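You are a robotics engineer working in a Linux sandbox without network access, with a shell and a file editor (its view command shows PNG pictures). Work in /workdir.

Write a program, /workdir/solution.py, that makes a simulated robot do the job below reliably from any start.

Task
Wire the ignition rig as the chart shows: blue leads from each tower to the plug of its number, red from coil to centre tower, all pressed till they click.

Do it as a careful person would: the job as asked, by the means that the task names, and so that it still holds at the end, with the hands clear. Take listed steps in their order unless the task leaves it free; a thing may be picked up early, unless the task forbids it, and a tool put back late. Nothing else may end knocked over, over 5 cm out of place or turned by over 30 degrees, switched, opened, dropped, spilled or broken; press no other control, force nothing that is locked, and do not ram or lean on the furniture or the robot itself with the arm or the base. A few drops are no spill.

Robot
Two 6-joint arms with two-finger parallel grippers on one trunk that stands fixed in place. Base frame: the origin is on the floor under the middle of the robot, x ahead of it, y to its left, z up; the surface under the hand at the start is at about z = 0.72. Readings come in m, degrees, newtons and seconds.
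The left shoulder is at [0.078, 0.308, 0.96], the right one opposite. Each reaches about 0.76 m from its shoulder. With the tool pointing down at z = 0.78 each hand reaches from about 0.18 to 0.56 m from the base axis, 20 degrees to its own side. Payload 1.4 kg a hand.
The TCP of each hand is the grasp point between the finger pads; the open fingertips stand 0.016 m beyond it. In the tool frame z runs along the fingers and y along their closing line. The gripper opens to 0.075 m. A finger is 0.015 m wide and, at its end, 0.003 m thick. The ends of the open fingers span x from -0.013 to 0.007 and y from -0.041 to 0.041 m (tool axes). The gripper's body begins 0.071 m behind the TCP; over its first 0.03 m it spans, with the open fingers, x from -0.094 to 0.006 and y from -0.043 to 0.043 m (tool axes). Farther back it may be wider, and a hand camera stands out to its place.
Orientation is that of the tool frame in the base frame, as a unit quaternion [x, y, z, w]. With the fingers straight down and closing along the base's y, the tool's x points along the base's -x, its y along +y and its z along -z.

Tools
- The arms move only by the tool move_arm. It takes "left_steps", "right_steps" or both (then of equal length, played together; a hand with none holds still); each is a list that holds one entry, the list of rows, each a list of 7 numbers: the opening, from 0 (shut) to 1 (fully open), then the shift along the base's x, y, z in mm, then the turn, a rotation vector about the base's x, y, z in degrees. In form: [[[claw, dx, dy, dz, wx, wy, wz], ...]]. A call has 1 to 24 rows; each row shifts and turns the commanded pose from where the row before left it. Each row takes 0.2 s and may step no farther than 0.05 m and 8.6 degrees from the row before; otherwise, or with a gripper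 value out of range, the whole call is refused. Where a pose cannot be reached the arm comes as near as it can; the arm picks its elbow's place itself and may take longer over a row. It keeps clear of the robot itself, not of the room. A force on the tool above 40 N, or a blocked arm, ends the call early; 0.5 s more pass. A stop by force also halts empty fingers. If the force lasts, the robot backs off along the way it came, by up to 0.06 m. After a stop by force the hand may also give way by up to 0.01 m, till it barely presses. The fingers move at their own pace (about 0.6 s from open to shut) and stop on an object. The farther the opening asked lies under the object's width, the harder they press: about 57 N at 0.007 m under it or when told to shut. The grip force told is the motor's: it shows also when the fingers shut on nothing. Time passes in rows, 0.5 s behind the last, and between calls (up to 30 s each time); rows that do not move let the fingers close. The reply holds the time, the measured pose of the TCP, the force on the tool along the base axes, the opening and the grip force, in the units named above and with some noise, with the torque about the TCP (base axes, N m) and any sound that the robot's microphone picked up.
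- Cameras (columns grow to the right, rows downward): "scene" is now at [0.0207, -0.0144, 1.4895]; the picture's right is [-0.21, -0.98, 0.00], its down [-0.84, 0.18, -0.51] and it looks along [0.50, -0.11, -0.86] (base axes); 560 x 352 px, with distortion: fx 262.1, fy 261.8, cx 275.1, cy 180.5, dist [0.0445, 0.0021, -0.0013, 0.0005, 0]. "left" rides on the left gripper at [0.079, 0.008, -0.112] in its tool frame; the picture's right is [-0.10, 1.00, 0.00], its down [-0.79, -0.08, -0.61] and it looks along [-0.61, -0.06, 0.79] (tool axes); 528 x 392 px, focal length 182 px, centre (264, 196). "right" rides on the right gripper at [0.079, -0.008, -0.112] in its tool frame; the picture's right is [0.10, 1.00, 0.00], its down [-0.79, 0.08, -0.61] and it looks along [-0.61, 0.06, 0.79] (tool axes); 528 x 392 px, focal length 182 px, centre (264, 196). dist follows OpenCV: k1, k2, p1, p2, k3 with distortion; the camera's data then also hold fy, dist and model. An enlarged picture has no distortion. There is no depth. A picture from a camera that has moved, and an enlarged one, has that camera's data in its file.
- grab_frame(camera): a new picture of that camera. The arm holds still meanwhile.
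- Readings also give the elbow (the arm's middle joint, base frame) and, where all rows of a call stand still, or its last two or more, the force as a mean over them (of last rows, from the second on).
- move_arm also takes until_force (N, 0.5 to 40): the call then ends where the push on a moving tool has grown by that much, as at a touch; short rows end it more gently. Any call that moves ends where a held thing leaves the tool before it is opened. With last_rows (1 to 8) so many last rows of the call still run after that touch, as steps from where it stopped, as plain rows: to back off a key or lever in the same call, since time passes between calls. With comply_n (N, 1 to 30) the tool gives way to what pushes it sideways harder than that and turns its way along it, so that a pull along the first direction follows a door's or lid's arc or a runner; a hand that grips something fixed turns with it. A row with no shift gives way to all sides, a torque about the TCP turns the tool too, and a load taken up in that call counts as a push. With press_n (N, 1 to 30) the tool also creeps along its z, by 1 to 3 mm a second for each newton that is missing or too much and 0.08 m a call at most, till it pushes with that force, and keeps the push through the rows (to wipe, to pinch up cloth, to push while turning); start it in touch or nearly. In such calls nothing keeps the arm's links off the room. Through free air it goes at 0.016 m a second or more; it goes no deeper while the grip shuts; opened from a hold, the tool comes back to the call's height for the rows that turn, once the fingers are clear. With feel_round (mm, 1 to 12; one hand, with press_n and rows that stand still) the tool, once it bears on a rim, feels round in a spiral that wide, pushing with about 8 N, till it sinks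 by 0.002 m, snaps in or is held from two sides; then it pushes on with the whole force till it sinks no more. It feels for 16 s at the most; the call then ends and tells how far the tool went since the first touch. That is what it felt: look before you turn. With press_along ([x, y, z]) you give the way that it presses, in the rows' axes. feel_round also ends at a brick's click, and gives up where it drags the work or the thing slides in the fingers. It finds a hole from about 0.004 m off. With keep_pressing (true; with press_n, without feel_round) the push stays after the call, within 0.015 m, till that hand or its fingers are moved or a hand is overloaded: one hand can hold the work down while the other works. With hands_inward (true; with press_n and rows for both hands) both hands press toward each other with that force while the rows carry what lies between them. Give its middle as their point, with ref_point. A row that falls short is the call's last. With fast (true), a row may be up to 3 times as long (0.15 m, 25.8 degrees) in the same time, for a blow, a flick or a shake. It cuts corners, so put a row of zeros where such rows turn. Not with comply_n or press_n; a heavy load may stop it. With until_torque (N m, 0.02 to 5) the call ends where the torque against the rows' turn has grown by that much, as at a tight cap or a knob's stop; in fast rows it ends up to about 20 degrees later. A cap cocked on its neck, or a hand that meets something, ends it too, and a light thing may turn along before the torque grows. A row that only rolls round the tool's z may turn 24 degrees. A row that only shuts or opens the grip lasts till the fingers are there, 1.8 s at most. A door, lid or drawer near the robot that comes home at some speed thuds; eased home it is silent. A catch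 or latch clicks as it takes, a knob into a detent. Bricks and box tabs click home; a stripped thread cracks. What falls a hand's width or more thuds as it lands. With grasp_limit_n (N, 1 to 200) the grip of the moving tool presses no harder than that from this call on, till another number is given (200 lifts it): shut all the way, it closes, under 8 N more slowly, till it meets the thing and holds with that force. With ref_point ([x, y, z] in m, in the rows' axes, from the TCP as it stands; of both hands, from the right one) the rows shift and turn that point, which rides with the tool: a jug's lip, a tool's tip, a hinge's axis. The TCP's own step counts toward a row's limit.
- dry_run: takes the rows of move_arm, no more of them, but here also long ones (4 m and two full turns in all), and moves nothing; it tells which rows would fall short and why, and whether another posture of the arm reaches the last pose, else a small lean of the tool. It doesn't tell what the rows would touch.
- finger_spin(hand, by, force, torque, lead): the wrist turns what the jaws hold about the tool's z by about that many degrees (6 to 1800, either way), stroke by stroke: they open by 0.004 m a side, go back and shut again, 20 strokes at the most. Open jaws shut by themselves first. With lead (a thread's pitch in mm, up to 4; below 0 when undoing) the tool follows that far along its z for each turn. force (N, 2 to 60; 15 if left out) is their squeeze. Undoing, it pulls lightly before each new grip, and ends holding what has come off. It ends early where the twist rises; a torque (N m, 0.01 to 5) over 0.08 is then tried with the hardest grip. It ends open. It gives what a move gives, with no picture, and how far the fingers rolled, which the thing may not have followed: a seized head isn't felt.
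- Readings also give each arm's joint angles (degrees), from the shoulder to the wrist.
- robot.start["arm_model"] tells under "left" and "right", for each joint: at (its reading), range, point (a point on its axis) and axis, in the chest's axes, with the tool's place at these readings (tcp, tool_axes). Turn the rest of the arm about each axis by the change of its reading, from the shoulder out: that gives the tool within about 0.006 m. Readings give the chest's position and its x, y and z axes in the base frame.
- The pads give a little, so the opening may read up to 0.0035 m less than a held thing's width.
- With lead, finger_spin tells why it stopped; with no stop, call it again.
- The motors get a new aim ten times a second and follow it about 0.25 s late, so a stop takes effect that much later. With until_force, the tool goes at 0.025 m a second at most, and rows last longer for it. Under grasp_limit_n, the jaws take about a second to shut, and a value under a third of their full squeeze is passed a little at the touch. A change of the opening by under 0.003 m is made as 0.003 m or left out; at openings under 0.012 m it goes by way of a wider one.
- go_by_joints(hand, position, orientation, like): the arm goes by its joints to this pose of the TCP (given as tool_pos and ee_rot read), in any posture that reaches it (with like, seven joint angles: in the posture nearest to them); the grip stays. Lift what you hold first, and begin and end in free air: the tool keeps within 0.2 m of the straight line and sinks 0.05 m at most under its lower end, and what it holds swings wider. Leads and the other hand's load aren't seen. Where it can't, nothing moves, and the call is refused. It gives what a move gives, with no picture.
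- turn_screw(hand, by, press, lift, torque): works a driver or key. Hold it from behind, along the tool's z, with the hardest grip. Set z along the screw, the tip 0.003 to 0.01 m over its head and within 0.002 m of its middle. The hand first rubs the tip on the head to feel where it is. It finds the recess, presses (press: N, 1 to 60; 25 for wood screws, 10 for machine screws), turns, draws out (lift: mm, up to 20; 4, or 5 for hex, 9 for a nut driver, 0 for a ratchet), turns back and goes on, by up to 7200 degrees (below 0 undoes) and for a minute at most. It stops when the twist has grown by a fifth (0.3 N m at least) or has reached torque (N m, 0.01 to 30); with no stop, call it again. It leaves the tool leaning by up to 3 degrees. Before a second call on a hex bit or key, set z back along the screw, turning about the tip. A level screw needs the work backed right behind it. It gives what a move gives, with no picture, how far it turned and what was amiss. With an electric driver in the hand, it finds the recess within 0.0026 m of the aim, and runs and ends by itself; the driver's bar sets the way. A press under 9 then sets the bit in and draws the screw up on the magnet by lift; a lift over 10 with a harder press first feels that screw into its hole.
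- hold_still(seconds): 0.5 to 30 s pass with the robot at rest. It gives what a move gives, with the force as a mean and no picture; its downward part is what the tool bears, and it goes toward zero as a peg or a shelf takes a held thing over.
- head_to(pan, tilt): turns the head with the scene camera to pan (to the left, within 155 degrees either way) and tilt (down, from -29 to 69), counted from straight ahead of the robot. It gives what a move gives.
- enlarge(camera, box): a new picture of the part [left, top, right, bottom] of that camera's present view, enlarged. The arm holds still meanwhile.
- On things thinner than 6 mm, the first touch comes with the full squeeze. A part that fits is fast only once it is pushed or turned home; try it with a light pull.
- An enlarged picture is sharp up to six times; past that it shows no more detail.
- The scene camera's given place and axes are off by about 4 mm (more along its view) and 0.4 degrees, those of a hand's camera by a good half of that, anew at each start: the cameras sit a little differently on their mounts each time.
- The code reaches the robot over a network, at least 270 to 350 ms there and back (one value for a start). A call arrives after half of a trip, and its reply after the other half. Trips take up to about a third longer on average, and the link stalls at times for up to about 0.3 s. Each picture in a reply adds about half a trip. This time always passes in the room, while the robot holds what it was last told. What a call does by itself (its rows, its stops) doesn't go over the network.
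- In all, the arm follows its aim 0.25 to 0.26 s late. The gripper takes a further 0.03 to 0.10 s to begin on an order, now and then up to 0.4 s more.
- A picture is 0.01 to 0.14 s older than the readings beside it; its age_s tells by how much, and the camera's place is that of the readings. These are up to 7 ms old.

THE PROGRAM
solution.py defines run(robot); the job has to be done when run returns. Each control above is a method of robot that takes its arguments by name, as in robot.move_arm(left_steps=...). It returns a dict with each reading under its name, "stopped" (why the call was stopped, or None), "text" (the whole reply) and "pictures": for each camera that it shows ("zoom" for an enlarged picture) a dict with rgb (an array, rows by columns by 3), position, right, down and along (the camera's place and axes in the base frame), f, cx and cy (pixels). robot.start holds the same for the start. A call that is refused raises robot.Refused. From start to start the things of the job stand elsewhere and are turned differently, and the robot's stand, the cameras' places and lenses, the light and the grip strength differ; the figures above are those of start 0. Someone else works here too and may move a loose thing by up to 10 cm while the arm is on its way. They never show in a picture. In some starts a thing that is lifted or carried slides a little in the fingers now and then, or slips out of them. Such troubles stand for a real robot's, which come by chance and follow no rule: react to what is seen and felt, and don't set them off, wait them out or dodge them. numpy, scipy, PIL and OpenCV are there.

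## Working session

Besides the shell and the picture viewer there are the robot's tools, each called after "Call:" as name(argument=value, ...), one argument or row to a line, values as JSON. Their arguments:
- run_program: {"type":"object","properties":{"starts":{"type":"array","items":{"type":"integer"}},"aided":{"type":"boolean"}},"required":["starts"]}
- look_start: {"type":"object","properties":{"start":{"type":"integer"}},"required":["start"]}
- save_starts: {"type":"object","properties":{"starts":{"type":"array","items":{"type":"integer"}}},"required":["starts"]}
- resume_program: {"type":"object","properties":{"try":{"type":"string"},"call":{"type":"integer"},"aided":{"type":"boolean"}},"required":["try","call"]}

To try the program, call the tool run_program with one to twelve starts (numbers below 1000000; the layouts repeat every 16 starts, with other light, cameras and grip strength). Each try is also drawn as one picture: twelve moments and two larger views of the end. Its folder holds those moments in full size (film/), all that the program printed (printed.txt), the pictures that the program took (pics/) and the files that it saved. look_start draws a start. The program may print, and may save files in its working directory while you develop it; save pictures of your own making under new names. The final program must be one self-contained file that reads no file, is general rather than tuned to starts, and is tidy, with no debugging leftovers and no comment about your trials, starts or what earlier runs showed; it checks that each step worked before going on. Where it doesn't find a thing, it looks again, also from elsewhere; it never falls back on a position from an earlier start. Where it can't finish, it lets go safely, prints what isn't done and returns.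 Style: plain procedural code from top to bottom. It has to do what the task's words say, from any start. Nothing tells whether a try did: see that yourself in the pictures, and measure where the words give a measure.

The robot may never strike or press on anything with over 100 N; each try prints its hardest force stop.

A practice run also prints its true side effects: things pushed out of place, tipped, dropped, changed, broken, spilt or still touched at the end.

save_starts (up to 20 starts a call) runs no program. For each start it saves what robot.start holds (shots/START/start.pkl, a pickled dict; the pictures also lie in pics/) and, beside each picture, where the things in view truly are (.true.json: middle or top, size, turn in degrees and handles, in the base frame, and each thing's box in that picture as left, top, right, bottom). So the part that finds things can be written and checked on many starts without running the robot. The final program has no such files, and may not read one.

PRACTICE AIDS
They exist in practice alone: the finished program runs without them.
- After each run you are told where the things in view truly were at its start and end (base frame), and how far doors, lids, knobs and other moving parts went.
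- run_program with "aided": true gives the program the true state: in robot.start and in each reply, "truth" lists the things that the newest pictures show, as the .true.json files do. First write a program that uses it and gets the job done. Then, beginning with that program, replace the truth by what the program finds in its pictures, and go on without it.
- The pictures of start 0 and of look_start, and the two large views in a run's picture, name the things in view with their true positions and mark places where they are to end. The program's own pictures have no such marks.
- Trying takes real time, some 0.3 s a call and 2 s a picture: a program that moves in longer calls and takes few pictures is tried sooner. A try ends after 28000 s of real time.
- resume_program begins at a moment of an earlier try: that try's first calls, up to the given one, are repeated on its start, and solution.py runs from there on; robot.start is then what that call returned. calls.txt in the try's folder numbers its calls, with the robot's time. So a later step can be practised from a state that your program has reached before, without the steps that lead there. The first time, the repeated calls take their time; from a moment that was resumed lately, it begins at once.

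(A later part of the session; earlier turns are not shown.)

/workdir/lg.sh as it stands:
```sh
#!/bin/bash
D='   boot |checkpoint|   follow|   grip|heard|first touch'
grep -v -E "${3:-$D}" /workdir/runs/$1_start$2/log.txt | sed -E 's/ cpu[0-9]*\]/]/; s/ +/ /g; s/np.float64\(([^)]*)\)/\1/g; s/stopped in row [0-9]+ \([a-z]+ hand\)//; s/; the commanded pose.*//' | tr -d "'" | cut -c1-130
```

```bash
cd /workdir; for s in 1 2 3 4; do echo "=== $s"; ./lg.sh 026 $s '   boot |checkpoint|   follow|   grip|first touch|   pin|   sunk|   top|   push|hover|waits|way|options' | cut -c1-100 | awk '{printf "%s | ", $0} NR%3==0 {print ""}' ; echo; done
```

```text
=== 1
[54 147s] set up [True, True] [ 0.3804 -0.1374 -0.0006 -0.0111] [ 0.276 -0.048 0.009 0.228] | [54 147s] JOB (tower 1, plug 1) | [72 180s] pick [0.0804 0.2193 0.7251] left | 
[82 204s] scan [(0.89, 300), (0.72, 300)]  | [82 204s] take cost 4.8 True [20. 10.] | [91 235s] scan [(0.82, 306)]  | 
[91 235s] take cost 0.7 False [ 0. 20.] | [110 264s] closed 0.0105 | [112 264s] plan cost 0.5 | 
[115 273s] take None | [122 286s] scan [(0.86, 306)]  | [122 286s] take cost 2.0 False [50. 0.] | 
[140 320s] closed 0.0103 | [142 320s] plan cost 1.7 | [142 320s] take None | 
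[142 320s] seat left tower 1 {left: 0.0, right: -30.0} cost 1.7 [48. 4. -1.] | [237 427s] eased False [ 1.4 -0. -11.6] [ 5. -3. 7.] | [239 429s] press tower 1 0.9 | 
[254 452s] {heard: snap} | [258 463s] seat right plug 1 {left: 0.0, right: -30.0} cost 0.6 [ 2. -19. -3.] | [312 524s] eased False [ -3.5 2.5 -14. ] [-5. -2. 5.] | 
[314 527s] press plug 1 0.1 | [337 555s] {heard: snap} | [349 576s] inspect [306, 294] | 
[349 576s] JOB (tower 2, plug 2) | [370 617s] pick [0.0799 0.1898 0.7253] left | [381 643s] scan []  | 
[381 643s] take cost inf | [391 670s] scan [(0.74, 192)]  | [391 670s] take cost 0.8 False [-40. 0.] | 
[407 699s] closed 0.0108 | [408 699s] plan cost 2.2 | [412 710s] take None | 
[419 723s] scan [(0.78, 306)]  | [419 723s] take cost 3.8 True [-30. 0.] | [427 746s] scan [(0.86, 270)]  | 
[427 746s] take cost 0.3 False [-20. 10.] | [447 780s] closed 0.0108 | [449 780s] plan cost 2.3 | 
[449 780s] take None | [449 780s] seat right plug 2 {left: -100.0, right: -70.0} cost 2.3 [-38. -2. -1.] | [482 827s] eased False [ -0.7 -3.6 -10.3] [-2. 3. 4.] | 
[484 830s] press plug 2 1.1 | [503 858s] {heard: snap} | [506 866s] seat left tower 2 {left: -100.0, right: -70.0} cost 1.6 [-20. -14. 12.] | 
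[522 888s] {heard: snap} | [523 890s] eased True [ -1.9 -2.1 -15.4] [-3. 8. 2.] | [536 916s] inspect [240, 300, 252, 300] | 
[536 916s] JOB (tower 5, plug 5) | [556 953s] pick [0.02 0.25 0.725] left | [566 980s] scan [(0.53, 306), (0.82, 306)]  | 
[566 980s] take cost 0.1 False [10. 20.] | [584 1008s] closed 0.0103 | [586 1008s] plan cost 0.9 | 
[591 1028s] take None | [598 1040s] scan [(0.84, 288)]  | [598 1040s] take cost 4.3 False [-80. 0.] | 
[620 1075s] closed 0.0105 | [623 1075s] plan cost 5.9 | [623 1075s] take None | 
[623 1075s] seat left tower 5 {left: 160.0, right: 130.0} cost 5.9 [-83. 7. -1.] | [771 1222s] seat failed | [771 1222s] regrip [left] | 
[784 1255s] scan [(0.82, 300)]  | [784 1255s] take cost 0.2 False [-20. 20.] | [805 1287s] closed 0.0105 | 
[808 1287s] plan cost 3.9 | [808 1287s] take None | [808 1287s] seat left plug 5 {left: -140.0, right: 130.0} cost 3.9 [-17. -20. 4.] | 
[858 1346s] {heard: snap} | [859 1349s] eased True [ -1.4 0.2 -16.4] [ 1. -2. 8.] | [863 1360s] seat right tower 5 {left: -140.0, right: 130.0} cost 3.9 [ 9. -20. -3.] | 
[884 1389s] eased False [ -4. 4.1 -10.2] [ 4. 1. 10.] | [886 1392s] press tower 5 0.1 | [895 1402s] TIME | 

=== 2
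[56 154s] set up [True, True] [ 0.4186 -0.0746 0. 0.0198] [ 0.257 0.018 -0.026 0.23 ] | [56 154s] JOB (tower 1, plug 1) | [76 190s] pick [0.0503 0.2796 0.7251] left | 
[85 212s] scan [(0.82, 108)]  | [85 212s] take cost 0.0 False [ 0. 20.] | [99 237s] closed 0.0102 | 
[100 237s] plan cost 0.5 | [103 245s] take None | [110 256s] scan [(0.71, 294)]  | 
[110 256s] take cost 0.9 False [-40. 30.] | [130 290s] closed 0.0096 | [133 290s] plan cost 1.3 | 
[133 290s] take None | [133 290s] seat left tower 1 {left: -40.0, right: 50.0} cost 1.3 [-37. -30. 10.] | [250 408s] seat failed | 
[250 408s] seat left tower 1 {left: -90.0, right: -80.0} cost 5.3 [-44. -31. 12.] | [397 561s] seat failed | [397 561s] regrip [left] | 
[398 563s] {heard: thud} | [410 593s] scan [(0.73, 276)]  | [410 593s] take cost 1.9 True [30. 10.] | 
[419 623s] scan [(0.81, 288)]  | [419 623s] take cost 0.0 False [30. 20.] | [438 650s] closed 0.0102 | 
[441 650s] plan cost 3.7 | [441 650s] take None | [441 650s] seat left tower 1 {left: -10.0, right: -30.0} cost 3.7 [ 28. -18. -8.] | 
[585 792s] seat failed | [585 792s] seat left tower 1 {left: 40.0, right: 50.0} cost 7.6 [ 42. -22. -6.] | [730 929s] seat failed | 
[730 929s] regrip [left] | [742 960s] scan [(0.8, 282)]  | [742 960s] take cost 0.0 False [30. 30.] | 
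[763 992s] closed 0.0102 | [766 992s] plan cost 6.7 | [766 992s] take None | 
[766 992s] seat left tower 1 {left: -40.0, right: 50.0} cost 6.7 [ 27. -29. -12.] | [787 1028s] {heard: snap} | [788 1031s] eased True [ -1.5 -6.5 -13.7] [ 3. -1. 7.] | 
[791 1040s] seat right plug 1 {left: -40.0, right: 50.0} cost 0.7 [ 2. -22. -1.] | [936 1177s] seat failed | [936 1177s] seat right plug 1 {left: -40.0, right: -40.0} cost 3.8 [ 1. -19. 2.] | 
[1092 1343s] eased False [ -2.7 1.7 -16.7] [-1. -1. 11.] | [1094 1346s] press plug 1 0.1 | [1115 1378s] STOP : the force on the tool passed its limit at 43 N (the readings are fro | 
[1117 1381s] press plug 1 0.1 | [1132 1402s] TIME | 
=== 3
[50 134s] set up [True, True] [ 0.3767 -0.123 -0.0007 0.0279] [ 0.274 -0.028 0.016 0.228] | [50 134s] JOB (tower 1, plug 1) | [71 174s] pick [ 0.0201 -0.23 0.7251] right | 
[81 198s] scan [(0.79, 168), (0.59, 294)]  | [81 198s] take cost 2.9 False [ 60. -15.] | [101 234s] closed 0.0109 | 
[103 234s] plan cost 1.9 | [111 257s] take None | [118 272s] scan [(0.7, 282)]  | 
[118 272s] take cost 0.6 False [-40. 10.] | [133 298s] closed 0.0098 | [134 298s] plan cost 2.4 | 
[134 298s] take None | [134 298s] seat right plug 1 {left: 10.0, right: -40.0} cost 2.4 [-42. -11. 7.] | [288 452s] seat failed | 
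[288 452s] seat left tower 1 {left: 10.0, right: -10.0} cost 5.5 [57. 14. 9.] | [317 491s] {heard: snap} | [318 493s] eased True [ -1. -2.6 -19.8] [-11. 6. 1.] | 
[321 503s] seat right plug 1 {left: 10.0, right: -10.0} cost 4.4 [-43. -13. 5.] | [340 532s] eased False [ -1.5 0.5 -11.5] [ 4. -2. 5.] | [342 536s] press plug 1 0.5 | 
[356 555s] {heard: snap} | [369 581s] inspect [234, 102] | [369 581s] JOB (tower 2, plug 2) | 
[392 629s] pick [0.1404 0.2195 0.7246] left | [402 654s] scan [(0.81, 300), (0.58, 282)]  | [402 654s] take cost 0.5 False [-40. 10.] | 
[417 680s] closed 0.0095 | [419 680s] plan cost 1.9 | [423 692s] take None | 
[430 702s] scan [(0.63, 228)]  | [430 702s] take cost 5.8 True [-80. 20.] | [439 731s] scan [(0.84, 288)]  | 
[439 731s] take cost 2.2 False [-60. 30.] | [459 761s] closed 0.0105 | [462 761s] plan cost 3.5 | 
[462 761s] take None | [462 761s] seat left tower 2 {left: -150.0, right: -100.0} cost 3.5 [-57. -32. 12.] | [470 787s] STOP : the force on the tool passed its limit at 45 N (the readings are fro | 
[534 849s] seat failed | [534 849s] seat right plug 2 {left: -100.0, right: -60.0} cost 5.9 [-39. -10. 4.] | [710 1030s] seat failed | 
[710 1030s] regrip [right] | [713 1038s] {heard: thud} | [722 1057s] scan []  | 
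[722 1057s] take cost inf | [731 1081s] scan [(0.85, 276)]  | [731 1081s] take cost 0.0 False [ 0. 20.] | 
[753 1110s] closed 0.0105 | [755 1110s] plan cost 7.1 | [755 1110s] take None | 
[755 1110s] seat left tower 2 {left: -100.0, right: -90.0} cost 7.1 [-53. -33. 15.] | [897 1256s] seat failed | [897 1256s] seat right plug 2 {left: -50.0, right: 50.0} cost 10.6 [ 1. -20. 0.] | 
[931 1309s] eased False [ -0.7 0.4 -12.6] [3. 1. 7.] | [933 1312s] press plug 2 0.1 | [947 1332s] {heard: snap} | 
[950 1340s] seat left tower 2 {left: -50.0, right: 50.0} cost 9.1 [-47. -36. 17.] | [1014 1400s] TIME | 
=== 4
[49 133s] set up [True, True] [ 0.4014 0.2049 -0. 0.7799] [ 0.264 -0.04 0.098 0.228] | [49 133s] JOB (tower 1, plug 1) | [71 176s] pick [0.0507 0.219 0.725 ] left | 
[81 203s] scan [(0.69, 78), (0.7, 306)]  | [81 203s] take cost 6.6 False [-140. 0.] | [98 237s] closed 0.0106 | 
[101 237s] plan cost 7.0 | [105 252s] take None | [112 262s] scan [(0.76, 114)]  | 
[112 262s] take cost 0.5 False [ 0. 30.] | [132 290s] closed 0.0101 | [135 290s] plan cost 7.0 | 
[135 290s] take None | [135 290s] regrip [right] | [148 322s] scan [(0.82, 306)]  | 
[148 322s] take cost 10.3 True [-120. 20.] | [157 351s] scan [(0.81, 288)]  | [157 351s] take cost 12.5 True [-60. 30.] | 
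[166 378s] scan [(0.72, 258)]  | [166 378s] take cost 10.7 True [-120. 0.] | [175 407s] scan [(0.81, 300)]  | 
[175 407s] take cost 10.0 True [140. 10.] | [184 434s] scan [(0.81, 276)]  | [184 434s] take cost 9.9 True [-120. -15.] | 
[193 466s] scan [(0.85, 294)]  | [193 466s] take cost 10.5 True [140. 10.] | [201 488s] scan [(0.77, 294)]  | 
[201 488s] take cost 11.5 True [140. 10.] | [210 516s] scan []  | [210 516s] take cost inf | 
[212 534s] take no grip | [239 592s] pick [0.0501 0.2201 0.7252] left | [249 615s] scan [(0.71, 300), (0.67, 300)]  | 
[249 615s] take cost 6.0 True [50. 20.] | [257 639s] scan [(0.83, 300), (0.82, 300)]  | [257 639s] take cost 3.6 False [50. 10.] | 
[276 671s] closed 0.0086 | [279 671s] plan cost 2.8 | [282 681s] take None | 
[289 694s] scan [(0.67, 234)]  | [289 694s] take cost 3.9 False [ 50. -15.] | [305 721s] closed 0.0099 | 
[307 721s] plan cost 4.1 | [307 721s] take None | [307 721s] seat left tower 1 {left: 70.0, right: 150.0} cost 4.1 [50. 13. 3.] | 
[468 876s] seat failed | [468 876s] seat left tower 1 {left: 40.0, right: 150.0} cost 6.9 [44. 11. 5.] | [635 1030s] seat failed | 
[635 1030s] seat left tower 1 {left: 10.0, right: 150.0} cost 9.9 [44. 8. 1.] | [741 1140s] eased False [ -0.3 0.1 -11.8] [ 1. -3. 3.] | [743 1143s] press tower 1 2.1 | 
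[760 1162s] {heard: snap} | [763 1170s] seat right plug 1 {left: 10.0, right: 150.0} cost 3.2 [ 51. -12. -5.] | [786 1201s] STOP : the arm was blocked | 
[787 1203s] eased False [ -4.4 2.3 -14.3] [ -9. -10. 11.] | [789 1206s] press plug 1 99.8 | [789 1206s] press plug 1 99.8 | 
[789 1206s] press plug 1 99.8 | [789 1206s] seat failed | [793 1217s] seated [0.56] | 
[795 1219s] seated [0.6] | [798 1222s] seated [0.63] | [801 1227s] pull 4 0.5 [-7. 2. -2.] 0.0105 | 
[802 1228s] pull 8 1.2 [ 2. -1. -6.] 0.0105 | [803 1230s] pull 12 1.8 [ -1. -0. -10.] 0.0105 | [804 1232s] pull 16 2.5 [ 5. -2. -13.] 0.0105 | 
[805 1233s] pull 20 3.6 [ 1. -1. -18.] 0.0105 | [806 1235s] pull 24 11.6 [ 5. -2. -11.] 0.0105 | [807 1237s] {heard: pop} | 
[807 1237s] pull 20 22.9 [ 0. -1. -4.] 0.0105 | [811 1246s] STOP : the force on the tool passed its limit at 40 N (the readings are fro | [811 1246s] {heard: snap} | 
[812 1246s] take cost inf | [813 1271s] STOP : the force on the tool passed its limit at 40 N (the readings are fro | [813 1271s] {heard: thud} | 
[813 1271s] take lost | [836 1310s] pick [ 0.14 -0.0204 0.725 ] left | [837 1314s] STOP : the force on the tool passed its limit at 40 N (the readings are fro | 
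[838 1316s] STOP : the force on the tool passed its limit at 40 N (the readings are fro | [839 1316s] take cost inf | [840 1341s] STOP : the force on the tool passed its limit at 40 N (the readings are fro | 
[841 1341s] take cost inf | [842 1367s] STOP : the force on the tool passed its limit at 40 N (the readings are fro | [843 1367s] take cost inf | 
[844 1398s] {heard: pop} | [845 1400s] TIME | 
```

```bash
cd /workdir; ./lg.sh 026 2 | awk -F'[][ ]' '$2>=789 && $2<=1135' | cut -c1-90; cat t42.py
```

```text
[791 1040s] seat right plug 1 {left: -40.0, right: 50.0} cost 0.7 [ 2. -22. -1.]
[795 1044s] hover [ 0.1 -0.5 0.4] [ 1. -0. 4.]
[796 1044s] pin [ 2.4 -1.2 29. ] 0.71 0.92 [0.1 0.1 0.2]
[798 1046s] pin [ 1.1 1. 19.2] 0.7 0.92 [ 0. -0. -0.]
[800 1048s] pin [-0.8 0.6 10.5] 0.68 0.89 [-0. 0. 0.]
[802 1050s] pin [3.4 1.8 3.6] 0.65 0.89 [-0. -0. -0.]
[804 1051s] pin [0.9 1. 2.1] 0.61 0.64 [-0.1 -0.1 -0.1]
[806 1053s] pin [0.8 1. 2.2] 0.61 0.62 [-0. 0.1 0. ]
[808 1055s] pin [0.8 0.8 2.1] 0.62 0.64 [ 0. -0. -0.]
[810 1056s] pin [-1.6 -1.9 1. ] 0.53 0.82 [-0.5 -0.7 -0.7]
[812 1058s] pin [-0.9 -1.7 4.8] 0.61 0.88 [0.4 0.6 0.6]
[814 1060s] pin [ 1.3 -0.7 6. ] 0.64 0.91 [0.2 0.2 0.3]
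[816 1062s] pin [-1.4 -0.6 4.2] 0.61 0.81 [-0.1 -0.2 -0.1]
[818 1063s] pin [-1.2 -1.2 0. ] 0.55 0.79 [-0.8 -1.6 -1.5]
[820 1065s] pin [-1. -1.3 0. ] 0.56 0.76 [-0.3 -0.6 -0.5]
[822 1067s] pin [-1.6 -0.5 -0.2] 0.56 0.65 [-0.5 -1. -0.9]
[824 1068s] pin [ 0. -0.2 2.9] 0.64 0.4 [-1. -1.7 -1.5]
[826 1071s] pin [1.3 0.3 0.8] 0.62 0.61 [-1.1 -1.5 -1.5]
[826 1071s] sunk -2.2 [ 0.5 0.8 -0.2] [-2. -1. 2.]
[829 1074s] pin [-0.8 0.2 4.9] 0.64 0.08 [0.6 1.9 1.4]
[831 1076s] pin [ 1.5 0.7 -2. ] 0.6 0.63 [-0.7 -0.8 -0.8]
[831 1076s] sunk 0.1 [ 1.1 -0.3 -2.7] [ 1. -0. 2.]
[834 1079s] pin [-0.1 -0.4 8.3] 0.67 0.1 [0.6 1.9 1.5]
[836 1081s] pin [ 0.9 -0.1 6.5] 0.66 0.11 [0.6 1.9 1.5]
[838 1083s] pin [2.4 0.5 3.5] 0.66 0.11 [0.6 1.9 1.5]
[840 1084s] pin [-1.6 -1.3 0.2] 0.55 0.62 [-0.8 -1.1 -1. ]
[842 1086s] pin [-1.6 -1.1 0. ] 0.55 0.65 [0.2 0.1 0.2]
[844 1088s] pin [-1.9 -0.8 2.4] 0.62 0.43 [-0.6 -1. -0.9]
[846 1089s] pin [2.1 1.3 5.1] 0.68 -0.12 [0.4 2. 1.4]
[848 1091s] pin [-0.8 0.3 3.9] 0.65 0.17 [-1.3 -1.4 -1.5]
[850 1093s] pin [ 0.4 0.9 -1.8] 0.62 0.55 [-0.5 -0.8 -0.7]
[850 1093s] sunk 0.5 [ 0.1 -0.5 -2.3] [-9. -3. 5.]
[857 1101s] hover [-0.4 -0.4 -0.2] [-3. -1. 0.]
[858 1101s] pin [ 2.6 -1.6 29.7] 0.71 0.92 [0.1 0.2 0.2]
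[860 1103s] pin [ 1. -0. 22.5] 0.71 0.9 [ 0. -0.1 -0. ]
[862 1105s] pin [-1.1 -0.1 12.7] 0.7 0.91 [0. 0. 0.]
[864 1107s] pin [3.3 1.9 4.1] 0.65 0.9 [-0. -0.1 -0.1]
[866 1109s] pin [0.1 1.1 2.1] 0.61 0.59 [-0.1 -0.1 -0.1]
[868 1110s] pin [0. 0.9 2.2] 0.6 0.57 [-0.4 -0.5 -0.5]
[870 1113s] pin [-0.8 0.2 0.8] 0.6 0.8 [-0.6 -1.2 -1. ]
[870 1113s] sunk -0.4 [-1.3 0. -0.6] [-8. -1. 9.]
[873 1116s] pin [-0.8 -0.4 -1.3] 0.54 0.81 [-0.6 -1.2 -1. ]
[875 1118s] pin [-0.7 -0.4 -1.2] 0.55 0.81 [-0. -0.1 -0.1]
[875 1118s] sunk 2.1 [-1.2 0.2 -2.3] [-4. -1. 4.]
[877 1120s] pin [-0.7 -0.4 -1.2] 0.55 0.81 [-0.1 -0.1 -0.1]
[877 1120s] sunk 2.2 [-1.6 0.4 -3.5] [-8. -2. 8.]
[880 1123s] pin [-3.1 -0.3 1.3] 0.53 0.74 [0.5 0.9 0.8]
[882 1125s] pin [1.5 0.9 4.9] 0.64 0.89 [0. 0.2 0.2]
[884 1126s] pin [-0.1 0. 4. ] 0.62 0.87 [-0.1 -0.2 -0.2]
[886 1129s] pin [0.9 0. 0.1] 0.6 0.82 [-0.8 -1. -1. ]
[886 1129s] sunk -0.8 [ 0.4 -0.8 -0.7] [-7. -1. 6.]
[889 1132s] pin [-1. -0.3 3.5] 0.59 0.85 [0. 0.1 0.1]
[891 1133s] pin [0.1 0. 4.4] 0.62 0.86 [0. 0.1 0.1]
[893 1136s] pin [ 1.9 0.7 -0.2] 0.61 0.75 [-1. -1.3 -1.3]
[893 1136s] sunk -1.9 [ 1.5 0.7 -0.9] [-9. -2. 5.]
[896 1138s] pin [0.5 0.3 4.8] 0.62 0.86 [0. 0. 0.]
[898 1141s] pin [ 1.9 0.8 -0.6] 0.6 0.82 [-1.1 -1.3 -1.3]
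[898 1141s] sunk -1.7 [ 1.2 0.7 -1.4] [-8. -3. 1.]
[901 1144s] pin [0.3 0.4 7.3] 0.67 0.88 [0.1 0.1 0.1]
[903 1146s] pin [1.1 0.4 7.5] 0.68 0.86 [ 0. -0. -0.]
[905 1147s] pin [-0.6 -0.6 2.7] 0.6 0.86 [-0.2 -0.3 -0.3]
[907 1150s] pin [ 1.6 0.1 -1.1] 0.59 0.81 [-0.7 -0.7 -0.7]
[907 1150s] sunk -0.2 [ 1.3 -0.2 -1.9] [-6. -1. 8.]
[910 1152s] pin [-0.4 -1.1 -0.6] 0.53 0.8 [-0.6 -0.8 -0.8]
[912 1154s] pin [-1.3 -1.1 2.7] 0.59 0.82 [0.6 0.8 0.7]
[914 1156s] pin [ 0.5 -0.4 3.9] 0.6 0.87 [0.1 0.2 0.2]
[916 1158s] pin [ 0.8 -0.1 -0.5] 0.6 0.84 [-0.6 -0.8 -0.8]
[916 1158s] sunk -0.0 [ 0.3 -1.3 -1.6] [-9. -2. 1.]
[919 1161s] pin [3.4 0.8 5.8] 0.66 0.89 [0.1 0.1 0.1]
[921 1163s] pin [-0.9 -0.5 4.7] 0.6 0.88 [-0.1 -0.2 -0.1]
[923 1165s] pin [-0.5 0.3 -1.7] 0.56 0.81 [-0. -0.3 -0.2]
[923 1165s] sunk 1.8 [-0.8 0.2 -2.5] [-8. -1. 1.]
[925 1167s] pin [-0.5 0.2 -2.1] 0.54 0.8 [ 0.1 -0.1 -0. ]
[925 1167s] sunk 2.3 [-0.7 -1.3 -3.4] [-8. -2. 5.]
[928 1170s] pin [-1.9 -1.7 7.5] 0.62 0.89 [0.1 0.1 0.1]
[930 1172s] pin [ 0.1 -1.1 6.8] 0.62 0.91 [-0.1 0. -0. ]
[932 1174s] pin [ 2. -0. 3.6] 0.62 0.89 [-0.1 -0.2 -0.1]
[936 1177s] seat failed
[936 1177s] seat right plug 1 {left: -40.0, right: -40.0} cost 3.8 [ 1. -19. 2.]
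[941 1186s] hover [-0.3 0.1 -0.3] [-5. -3. 1.]
[942 1186s] pin [-0.2 -0.7 26.4] 0.72 0.93 [ 0.1 0.1 -0. ]
[944 1188s] pin [ 0.2 -0.7 17.9] 0.72 0.94 [ 0. 0. -0.]
[946 1190s] pin [ 2.4 -1.2 8.3] 0.71 0.91 [-0.1 -0.1 -0. ]
[948 1192s] pin [ 1.8 -1.1 3.7] 0.65 0.79 [-0.1 0.1 -0.1]
[950 1194s] pin [-0.5 -0.2 2.7] 0.63 0.6 [-0.2 0.1 -0.2]
[952 1196s] pin [-0.4 -0.2 2.5] 0.63 0.65 [ 0.1 -0.1 0.2]
[952 1196s] sunk -2.4 [-0.9 -0.3 0.5] [-5. -2. 14.]
[955 1199s] pin [ 1.1 -1.7 -0. ] 0.63 0.56 [-0.2 0.2 -0.3]
[957 1201s] pin [ 0.4 -0.4 1.2] 0.63 0.67 [ 0.1 -0.1 0.1]
[959 1203s] pin [ 0.1 -0.2 -1.3] 0.58 0.74 [-0.3 0.4 -0.4]
[959 1203s] sunk 1.1 [-0.5 -0.7 -2.8] [-8. -3. 3.]
[961 1205s] pin [ 0.2 -0.2 -1.7] 0.58 0.76 [-0.1 0.3 -0.2]
[961 1205s] sunk 1.4 [-0.5 -0.8 -3.8] [-8. -2. 8.]
[964 1208s] pin [-0.3 0.9 4. ] 0.64 0.81 [-0. 0.1 -0.1]
[966 1210s] pin [-0.2 0.8 3.9] 0.63 0.85 [-0. -0. -0.]
[968 1212s] pin [1.1 1.2 0.2] 0.6 0.73 [-0.4 0.2 -0.3]
[968 1212s] sunk -0.1 [ 0.8 0.1 -1.2] [-6. -2. 4.]
[971 1215s] pin [-0.9 0.2 5.8] 0.65 0.87 [ 0.3 -0.1 0.2]
[973 1216s] pin [0.4 0.2 6.6] 0.68 0.88 [ 0.1 -0.2 0.2]
[975 1218s] pin [1.5 0.7 4.1] 0.66 0.82 [-0.2 0.1 -0.2]
[977 1220s] pin [0.4 0.5 3.2] 0.64 0.81 [-0.1 0.1 -0.1]
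[979 1222s] pin [ 0.3 0.1 -1.9] 0.56 0.77 [-0. 0.1 -0.1]
[979 1222s] sunk 1.7 [ 0.2 -0.2 -2.8] [-3. -0. 9.]
[981 1224s] pin [ 0.3 0.1 -2.1] 0.53 0.79 [-0. 0. -0.]
[981 1224s] sunk 2.0 [-0.2 -0. -3.6] [-6. -1. 14.]
[984 1227s] pin [-1.8 1. 0.3] 0.55 0.68 [-0.3 0.5 -0.5]
[986 1229s] pin [-0.9 0.3 3.7] 0.63 0.85 [ 0.3 -0.5 0.5]
[988 1231s] pin [-0.5 0.3 0.1] 0.6 0.7 [-0.4 0.5 -0.6]
[988 1231s] sunk 0.5 [-1. 0.7 -1.1] [-8. -2. 2.]
[991 1234s] pin [ 1.6 -0.7 5.6] 0.68 0.89 [ 0.3 -0.3 0.4]
[993 1236s] pin [-1. -0.9 4.1] 0.65 0.86 [-0.2 0.3 -0.3]
[995 1238s] pin [ 0.8 -0.8 5.3] 0.67 0.88 [ 0.2 -0.3 0.3]
[997 1239s] pin [0.2 0.3 4.6] 0.66 0.85 [-0.2 0.1 -0.2]
[999 1242s] pin [-0.4 -0. -0.8] 0.58 0.73 [-0.2 0.5 -0.4]
[999 1242s] sunk 1.0 [-0.7 -1. -1.4] [-5. -0. 9.]
[1001 1244s] pin [-0.3 -0.1 -1. ] 0.58 0.72 [-0.2 0.3 -0.3]
[1001 1244s] sunk 1.2 [-0.8 -1.5 -2.4] [-6. -1. 14.]
[1004 1246s] pin [-2.2 -0.1 0.4] 0.57 0.7 [-0.1 0.2 -0.2]
[1006 1248s] pin [-0.6 0.2 2.5] 0.63 0.71 [ 0.1 -0.3 0.2]
[1008 1250s] pin [3.2 1.4 1.9] 0.63 0.73 [ 0. -0. 0.]
[1008 1250s] sunk -3.2 [2.7 0.8 0.4] [0. 0. 4.]
[1011 1254s] pin [ 3.4 -0.6 3.3] 0.66 0.84 [ 0.3 -0.1 0.3]
[1013 1255s] pin [ 1.8 -1. 3.9] 0.67 0.85 [-0.1 0.1 -0.1]
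[1015 1257s] pin [-2.7 -2. 3.1] 0.64 0.83 [ 0.1 0.1 -0. ]
[1020 1262s] hover [-0.8 0.5 -0.5] [10. 3. -1.]
[1021 1262s] pin [-3.3 2. 25.9] 0.73 0.9 [-0.1 0.2 -0.2]
[1023 1264s] pin [ 0.8 -0.4 20.8] 0.72 0.9 [-0. -0. -0.]
[1025 1266s] pin [ 3.9 0.6 12.6] 0.71 0.88 [-0. 0. -0.]
[1027 1268s] pin [-1.4 -0.6 3.2] 0.63 0.83 [-0.3 0.3 -0.3]
[1029 1270s] pin [ 0.3 -0.2 3.5] 0.63 0.81 [ 0. -0.1 0. ]
[1031 1272s] pin [ 3.5 0.3 -2.1] 0.6 0.64 [-0.2 -0. -0.1]
[1031 1272s] sunk -0.8 [ 3.4 -0.1 -2.4] [-8. -2. 7.]
[1034 1275s] pin [-0.1 0.3 2. ] 0.63 0.79 [-0.1 -0.1 -0. ]
[1036 1277s] pin [ 3.5 1.1 -0.7] 0.6 0.67 [ 0. -0.1 0.1]
[1036 1277s] sunk -1.3 [ 2.7 1.8 -1.4] [-7. -2. 2.]
[1039 1280s] pin [2.2 0.7 5.4] 0.67 0.85 [ 0.3 -0.2 0.3]
[1041 1282s] pin [-1.4 -0.4 2.2] 0.62 0.82 [-0.2 0.3 -0.3]
[1043 1284s] pin [-1.2 -0.5 2.9] 0.63 0.82 [-0. -0.1 0. ]
[1045 1286s] pin [1.5 0.1 5.4] 0.66 0.87 [ 0.2 -0.2 0.2]
[1047 1287s] pin [-1.4 -0.9 1.3] 0.61 0.8 [-0.2 0.2 -0.2]
[1049 1289s] pin [-0.3 -0.4 2.7] 0.64 0.81 [ 0. 0. -0.]
[1051 1291s] pin [ 3.4 0.6 -0.4] 0.61 0.67 [-0.1 -0.1 0. ]
[1051 1291s] sunk -2.0 [ 2.5 1.6 -1.4] [-7. -3. 5.]
[1054 1294s] pin [-0.8 -0.6 3.8] 0.64 0.84 [ 0.1 -0. 0.1]
[1056 1296s] pin [ 2.5 0. -1. ] 0.6 0.65 [-0.7 0.3 -0.5]
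[1056 1296s] sunk -1.1 [ 1.7 0.8 -2. ] [-10. -4. 2.]
[1059 1300s] pin [3.7 0.4 7.1] 0.71 0.87 [ 0.3 -0.3 0.3]
[1061 1301s] pin [-1.2 -0.5 4. ] 0.64 0.84 [-0.2 0.3 -0.3]
[1063 1303s] pin [-0.6 -0.2 4.7] 0.64 0.87 [-0.1 0. -0. ]
[1065 1305s] pin [ 2.5 0.7 -0.3] 0.6 0.64 [-0.4 -0. -0.2]
[1065 1305s] sunk -1.2 [ 1.6 1.1 -1.5] [-8. -4. 6.]
[1068 1308s] pin [1.1 0. 2.2] 0.63 0.83 [-0.2 -0.1 -0. ]
[1070 1311s] pin [ 1.1 -0.2 0. ] 0.62 0.64 [ 0.1 -0.1 0.1]
[1070 1311s] sunk -1.2 [ 0.9 -0.3 -0.8] [-4. -1. 3.]
[1073 1314s] pin [ 1. -0.5 4.9] 0.66 0.87 [ 0.3 -0.1 0.3]
[1075 1316s] pin [ 2.7 0.2 -1.3] 0.6 0.65 [-0.4 0.1 -0.3]
[1075 1316s] sunk -0.8 [ 1.6 0.8 -2. ] [-0. -1. 3.]
[1078 1319s] pin [-1.5 -0.1 7.2] 0.67 0.88 [0.1 0. 0. ]
[1080 1321s] pin [0.9 0.4 8.6] 0.71 0.89 [ 0.1 -0.2 0.2]
[1082 1322s] pin [1.4 0.7 3.6] 0.64 0.84 [-0.5 0.2 -0.4]
[1084 1324s] pin [0.4 0.4 1.4] 0.62 0.79 [ 0. 0.1 -0. ]
[1086 1326s] pin [-0.5 0.3 -4.6] 0.44 0.77 [ 0.9 -0.9 1. ]
[1086 1326s] sunk 5.3 [-0.9 0.9 -4. ] [-8. -2. 3.]
[1087 1329s] push 6 [-0.9 1.2 -2.3] [6. 1. 8.]
[1088 1330s] push 11 [-1.6 2. -5.9] [ 3. -0. 10.]
[1089 1334s] push 15 [-2.3 2.1 -8.5] [ 3. -2. 20.]
[1090 1338s] push 19 [ -4.5 1.1 -11.5] [ 2. 1. 24.]
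[1091 1341s] push 22 [ -5.2 1.5 -14.3] [-2. -2. 27.]
[1092 1343s] eased False [ -2.7 1.7 -16.7] [-1. -1. 11.]
[1094 1346s] press plug 1 0.1
[1098 1349s] top [0.6 0.72] [ 1.5 -1.9 20.9]
[1101 1352s] top [0.54 0.68] [ 1.4 -1.7 14.4]
[1104 1354s] top [0.48 0.62] [ 1.7 -1.7 5.8]
[1107 1356s] top [0.44 0.63] [1.3 0.7 5.4]
[1109 1361s] push 6 [-0.6 0.4 -0.5] [ 6. 1. 12.]
[1110 1363s] push 11 [-1. 0.4 -1.2] [ 2. 0. 17.]
[1111 1366s] push 16 [-1.4 0.2 -2.1] [ 2. -0. 20.]
[1112 1370s] push 20 [-3.7 0.6 -4.6] [ 2. -1. 27.]
[1113 1373s] push 24 [-4.8 0.8 -6.8] [ 3. -1. 28.]
[1114 1376s] push 28 [ -5.7 0.4 -10.2] [ 4. -0. 33.]
[1115 1378s] STOP : the force on the tool passed its limit at 43 N (the readings are fro
[1115 1378s] push 32 [-1.5 1.6 -2.1] [-2. -1. 15.]
[1117 1381s] press plug 1 0.1
[1121 1384s] top [0.58 0.7 ] [ 2.3 -4.2 21.2]
[1124 1386s] top [0.57 0.6 ] [ 1.7 -3. 12.4]
[1127 1389s] top [0.46 0.54] [ 0. -0.1 4.9]
[1129 1394s] push 6 [-0.4 0.1 -0.5] [-2. -2. 9.]
[1130 1395s] push 11 [-0.5 -0.2 -1. ] [ 3. 0. 14.]
[1131 1399s] push 16 [-0.5 -0.6 -2.5] [ 3. 1. 22.]
[1132 1402s] push 20 [-2.7 -1. -5. ] [ 2. 0. 27.]
[1132 1402s] TIME
from lib import *
ims=[];lab=[]
r,s=sys.argv[1:3]
for n in sys.argv[3:]:
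    f=glob.glob(f'runs/{r}_start{s}/keep_{int(n):04d}_pin.pkl')[0]
    v,B,hole=kept(f)
    c=project(v,(hole+carry(B,PIN_TIP))/2+[0,0,.004]); size=320; k=size/(2*0.02*v.f/depth(v,hole))
    M=np.array([[k,0,size/2-k*c[0]],[0,k,size/2-k*c[1]]])
    im=cv2.warpAffine(v.rgb,M,(size,size),flags=cv2.INTER_CUBIC); im=(255*(im/255.)**0.7).astype(np.uint8)
    a=np.linspace(0,2*np.pi,24,endpoint=False)
    pts,nr,sh=boot_outline(unit(B[:3,3]-v.T[:3,3])@B[:3,:3])
    for P,cl in ((hole+0.0039*heading(a),(255,0,0)),(hole+0.00905*heading(a),(255,0,0)),(carry(B,pts[sh]),(0,255,0))):
        for p in project(v,P):
            u=M@np.r_[p,1]; cv2.circle(im,(int(u[0]*8),int(u[1]*8)),7,cl,-1,cv2.LINE_AA,3)
    ims.append(im); lab.append(n+' '+str(((carry(B,PIN_TIP)-hole)*1000).round(1))+' %.0f'%np.degrees(np.arccos(-B[2,2])))
sheet(ims,4,labels=lab)
```

```bash
cd /workdir; grep -n -B3 -A25 "feel_round" src_020/p9_seat.py | head -90; for s in 0 1 3 4 6 8; do echo == $s; grep -E "felt|feel|eased|heard|seat " runs/020_start$s/log.txt | cut -c1-200 | head -12; done; ls runs/026_start2 | grep -v keep | head -30; sed -n 797,812p runs/026_start2/calls.txt | cut -c1-300
```

```text
118-            continue
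119-        upright, clicks = read_pose(hand)[:3, :3], S.clicks
120-        say('   tip', (tip() * 1000).round(1))
121:        stay(hand, 12, press_along=[0, 0, -1], press_n=9, feel_round=4 + attempt)
122-        say('   felt', (tip() * 1000).round(1), F(hand))
123-        if tip()[2] > -0.0055:
124-            continue
125-        aim = read_pose(hand)
126-        for force in (6, 10, 14, 14, 18, 18, 22, 22, 26, 30, 34):
127-            if S.clicks == clicks and holds_boot(hand):
128-                aim = push(hand, aim, upright, force)
129-                say('   push', force, (tip() * 1000).round(1), F(hand))
130-        push(hand, aim, upright, 0)
131-        say('   eased', (tip() * 1000).round(1), F(hand))
132-        if S.clicks > clicks:
133-            return True
134-        pull_out(hand)
135-    move_to(HOVER + 0.02, 0.005)
136-    return False
137-
138-
139-def seat_boot(plan):
140-    """Press in one of the held boots; the other hand, if it holds one too, waits nearby."""
141-    cost = heading_costs(plan)
142-    k, *angles = np.unravel_index(cost.argmin(), cost.shape)
143-    share, angles = plan.shares[k], dict(zip(SIDE, HEADINGS[angles]))
144-    hover = {hand: over_socket(hand, share[hand], angles[hand], HOVER) for hand in S.held}
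145-    hand, goals = next(iter(S.held)), {}
146-    if len(S.held) == 2:
== 0
[323 616s cpu69] seat left {'left': 'tower 1', 'right': 'plug 1'} {'left': np.float64(-20.0), 'right': np.float64(-30.0)} cost 1.5 [ 58. -15. -13.]
[344 658s cpu69]    felt [-1.8 -2.4 -5.4] [0.64 2.4  9.98]
[364 693s cpu70]    felt [ -3.1  -3.  -17.1] [0.22 3.81 9.87]
[371 708s cpu70] {'heard': 'snap'}
[372 710s cpu70]    eased [ -3.6  -4.9 -23.1] [-0.48 11.74 16.35]
[376 720s cpu70] seat right {'left': 'tower 1', 'right': 'plug 1'} {'left': np.float64(-20.0), 'right': np.float64(-30.0)} cost 0.4 [  2. -11.  -1.]
[389 745s cpu70]    felt [-2.6  2.1 -8.1] [-0.15 -0.65  9.87]
[398 762s cpu70] {'heard': 'snap'}
[399 764s cpu70]    eased [ -1.9  -0.4 -16.6] [4.89 0.78 7.85]
== 1
[136 289s cpu24] seat right {'left': 'plug 4', 'right': 'tower 4'} {'left': np.float64(0.0), 'right': np.float64(-50.0)} cost 2.7 [ -2. -11.   2.]
[157 327s cpu25]    felt [  0.3  -2.4 -13.8] [-0.48 -0.84  8.92]
[160 333s cpu25] {'heard': 'snap'}
[161 335s cpu25]    eased [  0.3  -2.9 -18. ] [-3.36 -1.36  5.09]
[164 341s cpu25] seat left {'left': 'plug 4', 'right': 'tower 4'} {'left': np.float64(0.0), 'right': np.float64(-50.0)} cost 2.7 [59. 10.  6.]
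[184 347s cpu25] seat failed
[184 347s cpu25] seat left {'left': 'plug 4', 'right': 'tower 4'} {'left': np.float64(30.0), 'right': np.float64(-50.0)} cost 7.3 [57. 19. 18.]
[201 387s cpu25]    felt [-1.4  6.1 -3.1] [ 0.39  2.97 10.04]
[215 412s cpu25]    felt [-1.5  1.5 -5. ] [0.1  5.69 9.82]
[231 444s cpu26]    felt [ -1.4  -1.  -11.6] [-2.3   3.79 10.14]
[234 450s cpu26] {'heard': 'snap'}
[235 452s cpu26]    eased [ -1.1   0.1 -17.5] [-4.15  4.52  9.01]
== 3
[80 203s cpu4] {'heard': 'thud'}
[236 568s cpu76] seat right {'left': 'centre tower', 'right': 'coil'} {'left': np.float64(50.0), 'right': np.float64(10.0)} cost 4.5 [-57.  -6.   4.]
[254 610s cpu76]    felt [ 0.4 -4.6 -5.6] [ 2.62 -2.21  9.07]
[264 632s cpu77] {'heard': 'snap'}
[265 634s cpu77]    eased [  1.2   3.2 -18.3] [-7.69 -0.63  8.36]
[268 642s cpu77] seat left {'left': 'centre tower', 'right': 'coil'} {'left': np.float64(50.0), 'right': np.float64(10.0)} cost 3.4 [15. 11. -5.]
[285 645s cpu77] seat failed
[285 645s cpu77] seat left {'left': 'centre tower', 'right': 'coil'} {'left': np.float64(-170.0), 'right': np.float64(10.0)} cost 12.2 [-5. 11. -3.]
[303 696s cpu77]    felt [ 1.2  0.7 -9.4] [-3.49  0.08  9.56]
[315 720s cpu78]    eased [  0.1   1.6 -12.4] [-1.79 -2.26 14.82]
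[337 766s cpu78]    felt [ 2.4  3.2 -7.4] [-2.48 -0.22  9.37]
[349 791s cpu78]    eased [  2.    2.3 -11.3] [-2.33 -2.46 14.68]
== 4
[161 305s cpu26] seat right {'left': 'plug 5', 'right': 'tower 5'} {'left': np.float64(-90.0), 'right': np.float64(-180.0)} cost 2.6 [57. 13. 12.]
[161 305s cpu27] seat failed
[161 305s cpu27] seat right {'left': 'plug 5', 'right': 'tower 5'} {'left': np.float64(110.0), 'right': np.float64(150.0)} cost 7.7 [57. 13. 12.]
[161 305s cpu28] seat failed
[161 305s cpu28] seat right {'left': 'tower 5', 'right': 'plug 5'} {'left': np.float64(-140.0), 'right': np.float64(-170.0)} cost 12.6 [57. 13. 12.]
[161 305s cpu29] seat failed
[161 305s cpu29] seat right {'left': 'plug 5', 'right': 'tower 5'} {'left': np.float64(130.0), 'right': np.float64(120.0)} cost 18.0 [57. 13. 12.]
[161 305s cpu30] seat failed
[161 305s cpu30] seat right {'left': 'plug 5', 'right': 'tower 5'} {'left': np.float64(-90.0), 'right': np.float64(-180.0)} cost 23.6 [57. 13. 12.]
[176 341s cpu31]    felt [ 2.2  0.9 -9.6] [-3.43 -5.17  8.4 ]
[181 351s cpu31] {'heard': 'snap'}
[182 355s cpu31]    eased [  1.5   0.2 -17.3] [ -7.5  -11.03  11.31]
== 6
[216 406s cpu38] seat left {'left': 'plug 5', 'right': 'tower 5'} {'left': np.float64(-140.0), 'right': np.float64(130.0)} cost 1.3 [-7.  3.  0.]
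[237 424s cpu38] seat failed
[237 424s cpu39] seat right {'left': 'plug 5', 'right': 'tower 5'} {'left': np.float64(-160.0), 'right': np.float64(120.0)} cost 11.6 [-1.  8.  1.]
[252 465s cpu39]    felt [-0.6 -2.1 -6.6] [-1.98  1.6   9.47]
[263 486s cpu39] {'heard': 'snap'}
[264 488s cpu39]    eased [ -4.9  -0.1 -22.3] [-0.57  4.62 26.16]
[268 499s cpu39] seat left {'left': 'plug 5', 'right': 'tower 5'} {'left': np.float64(-160.0), 'right': np.float64(120.0)} cost 11.4 [-0.  3. -1.]
[289 535s cpu39]    felt [  0.9  -0.7 -11. ] [-2.43 -0.77  9.53]
[300 556s cpu39] {'heard': 'snap'}
[301 558s cpu39]    eased [ -0.2   0.  -20.1] [ 2.06 -4.18 15.14]
== 8
[183 433s cpu51] seat right {'left': 'plug 4', 'right': 'tower 4'} {'left': np.float64(-40.0), 'right': np.float64(-20.0)} cost 1.7 [ -0. -14.  -0.]
[204 478s cpu52]    felt [2.1 1.3 0. ] [0.71 6.23 9.23]
[223 511s cpu52]    felt [ 0.3  4.  -1.1] [1.35 6.13 9.21]
[241 543s cpu52]    felt [1.4 5.2 0. ] [1.53 5.87 9.27]
[245 548s cpu52] seat failed
[245 548s cpu53] seat right {'left': 'plug 4', 'right': 'tower 4'} {'left': np.float64(-40.0), 'right': np.float64(-50.0)} cost 5.7 [  1. -13.   4.]
[276 579s cpu53]    felt [-0.2 11.6 -1.8] [-1.04  7.92  7.67]
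[297 614s cpu53]    felt [ 1.1  3.9 -0.6] [0.13 4.71 9.34]
[300 618s cpu53] seat failed
[300 618s cpu54] seat right {'left': 'plug 4', 'right': 'tower 4'} {'left': np.float64(-50.0), 'right': np.float64(-80.0)} cost 10.1 [  0. -12.   4.]
[300 618s cpu54] seat failed
[300 618s cpu55] seat right {'left': 'plug 4', 'right': 'tower 4'} {'left': np.float64(-50.0), 'right': np.float64(10.0)} cost 14.7 [  0. -12.   4.]
calls.txt
ck_0056.pkl
ck_0103.pkl
ck_0133.pkl
ck_0250.pkl
ck_0397.pkl
ck_0399.pkl
ck_0441.pkl
ck_0585.pkl
ck_0730.pkl
ck_0732.pkl
ck_0766.pkl
ck_0791.pkl
ck_0936.pkl
film
film.png
log.txt
pics
printed.txt
solution.py
797 1045.7 s move_arm
798 1046.1 s enlarge
799 1047.7 s move_arm
800 1048.0 s enlarge
801 1049.5 s move_arm
802 1049.9 s enlarge
803 1051.2 s move_arm
804 1051.6 s enlarge
805 1053.0 s move_arm
806 1053.3 s enlarge
807 1054.7 s move_arm
808 1055.0 s enlarge
809 1056.4 s move_arm
810 1056.8 s enlarge
811 1058.1 s move_arm
812 1058.5 s enlarge
```

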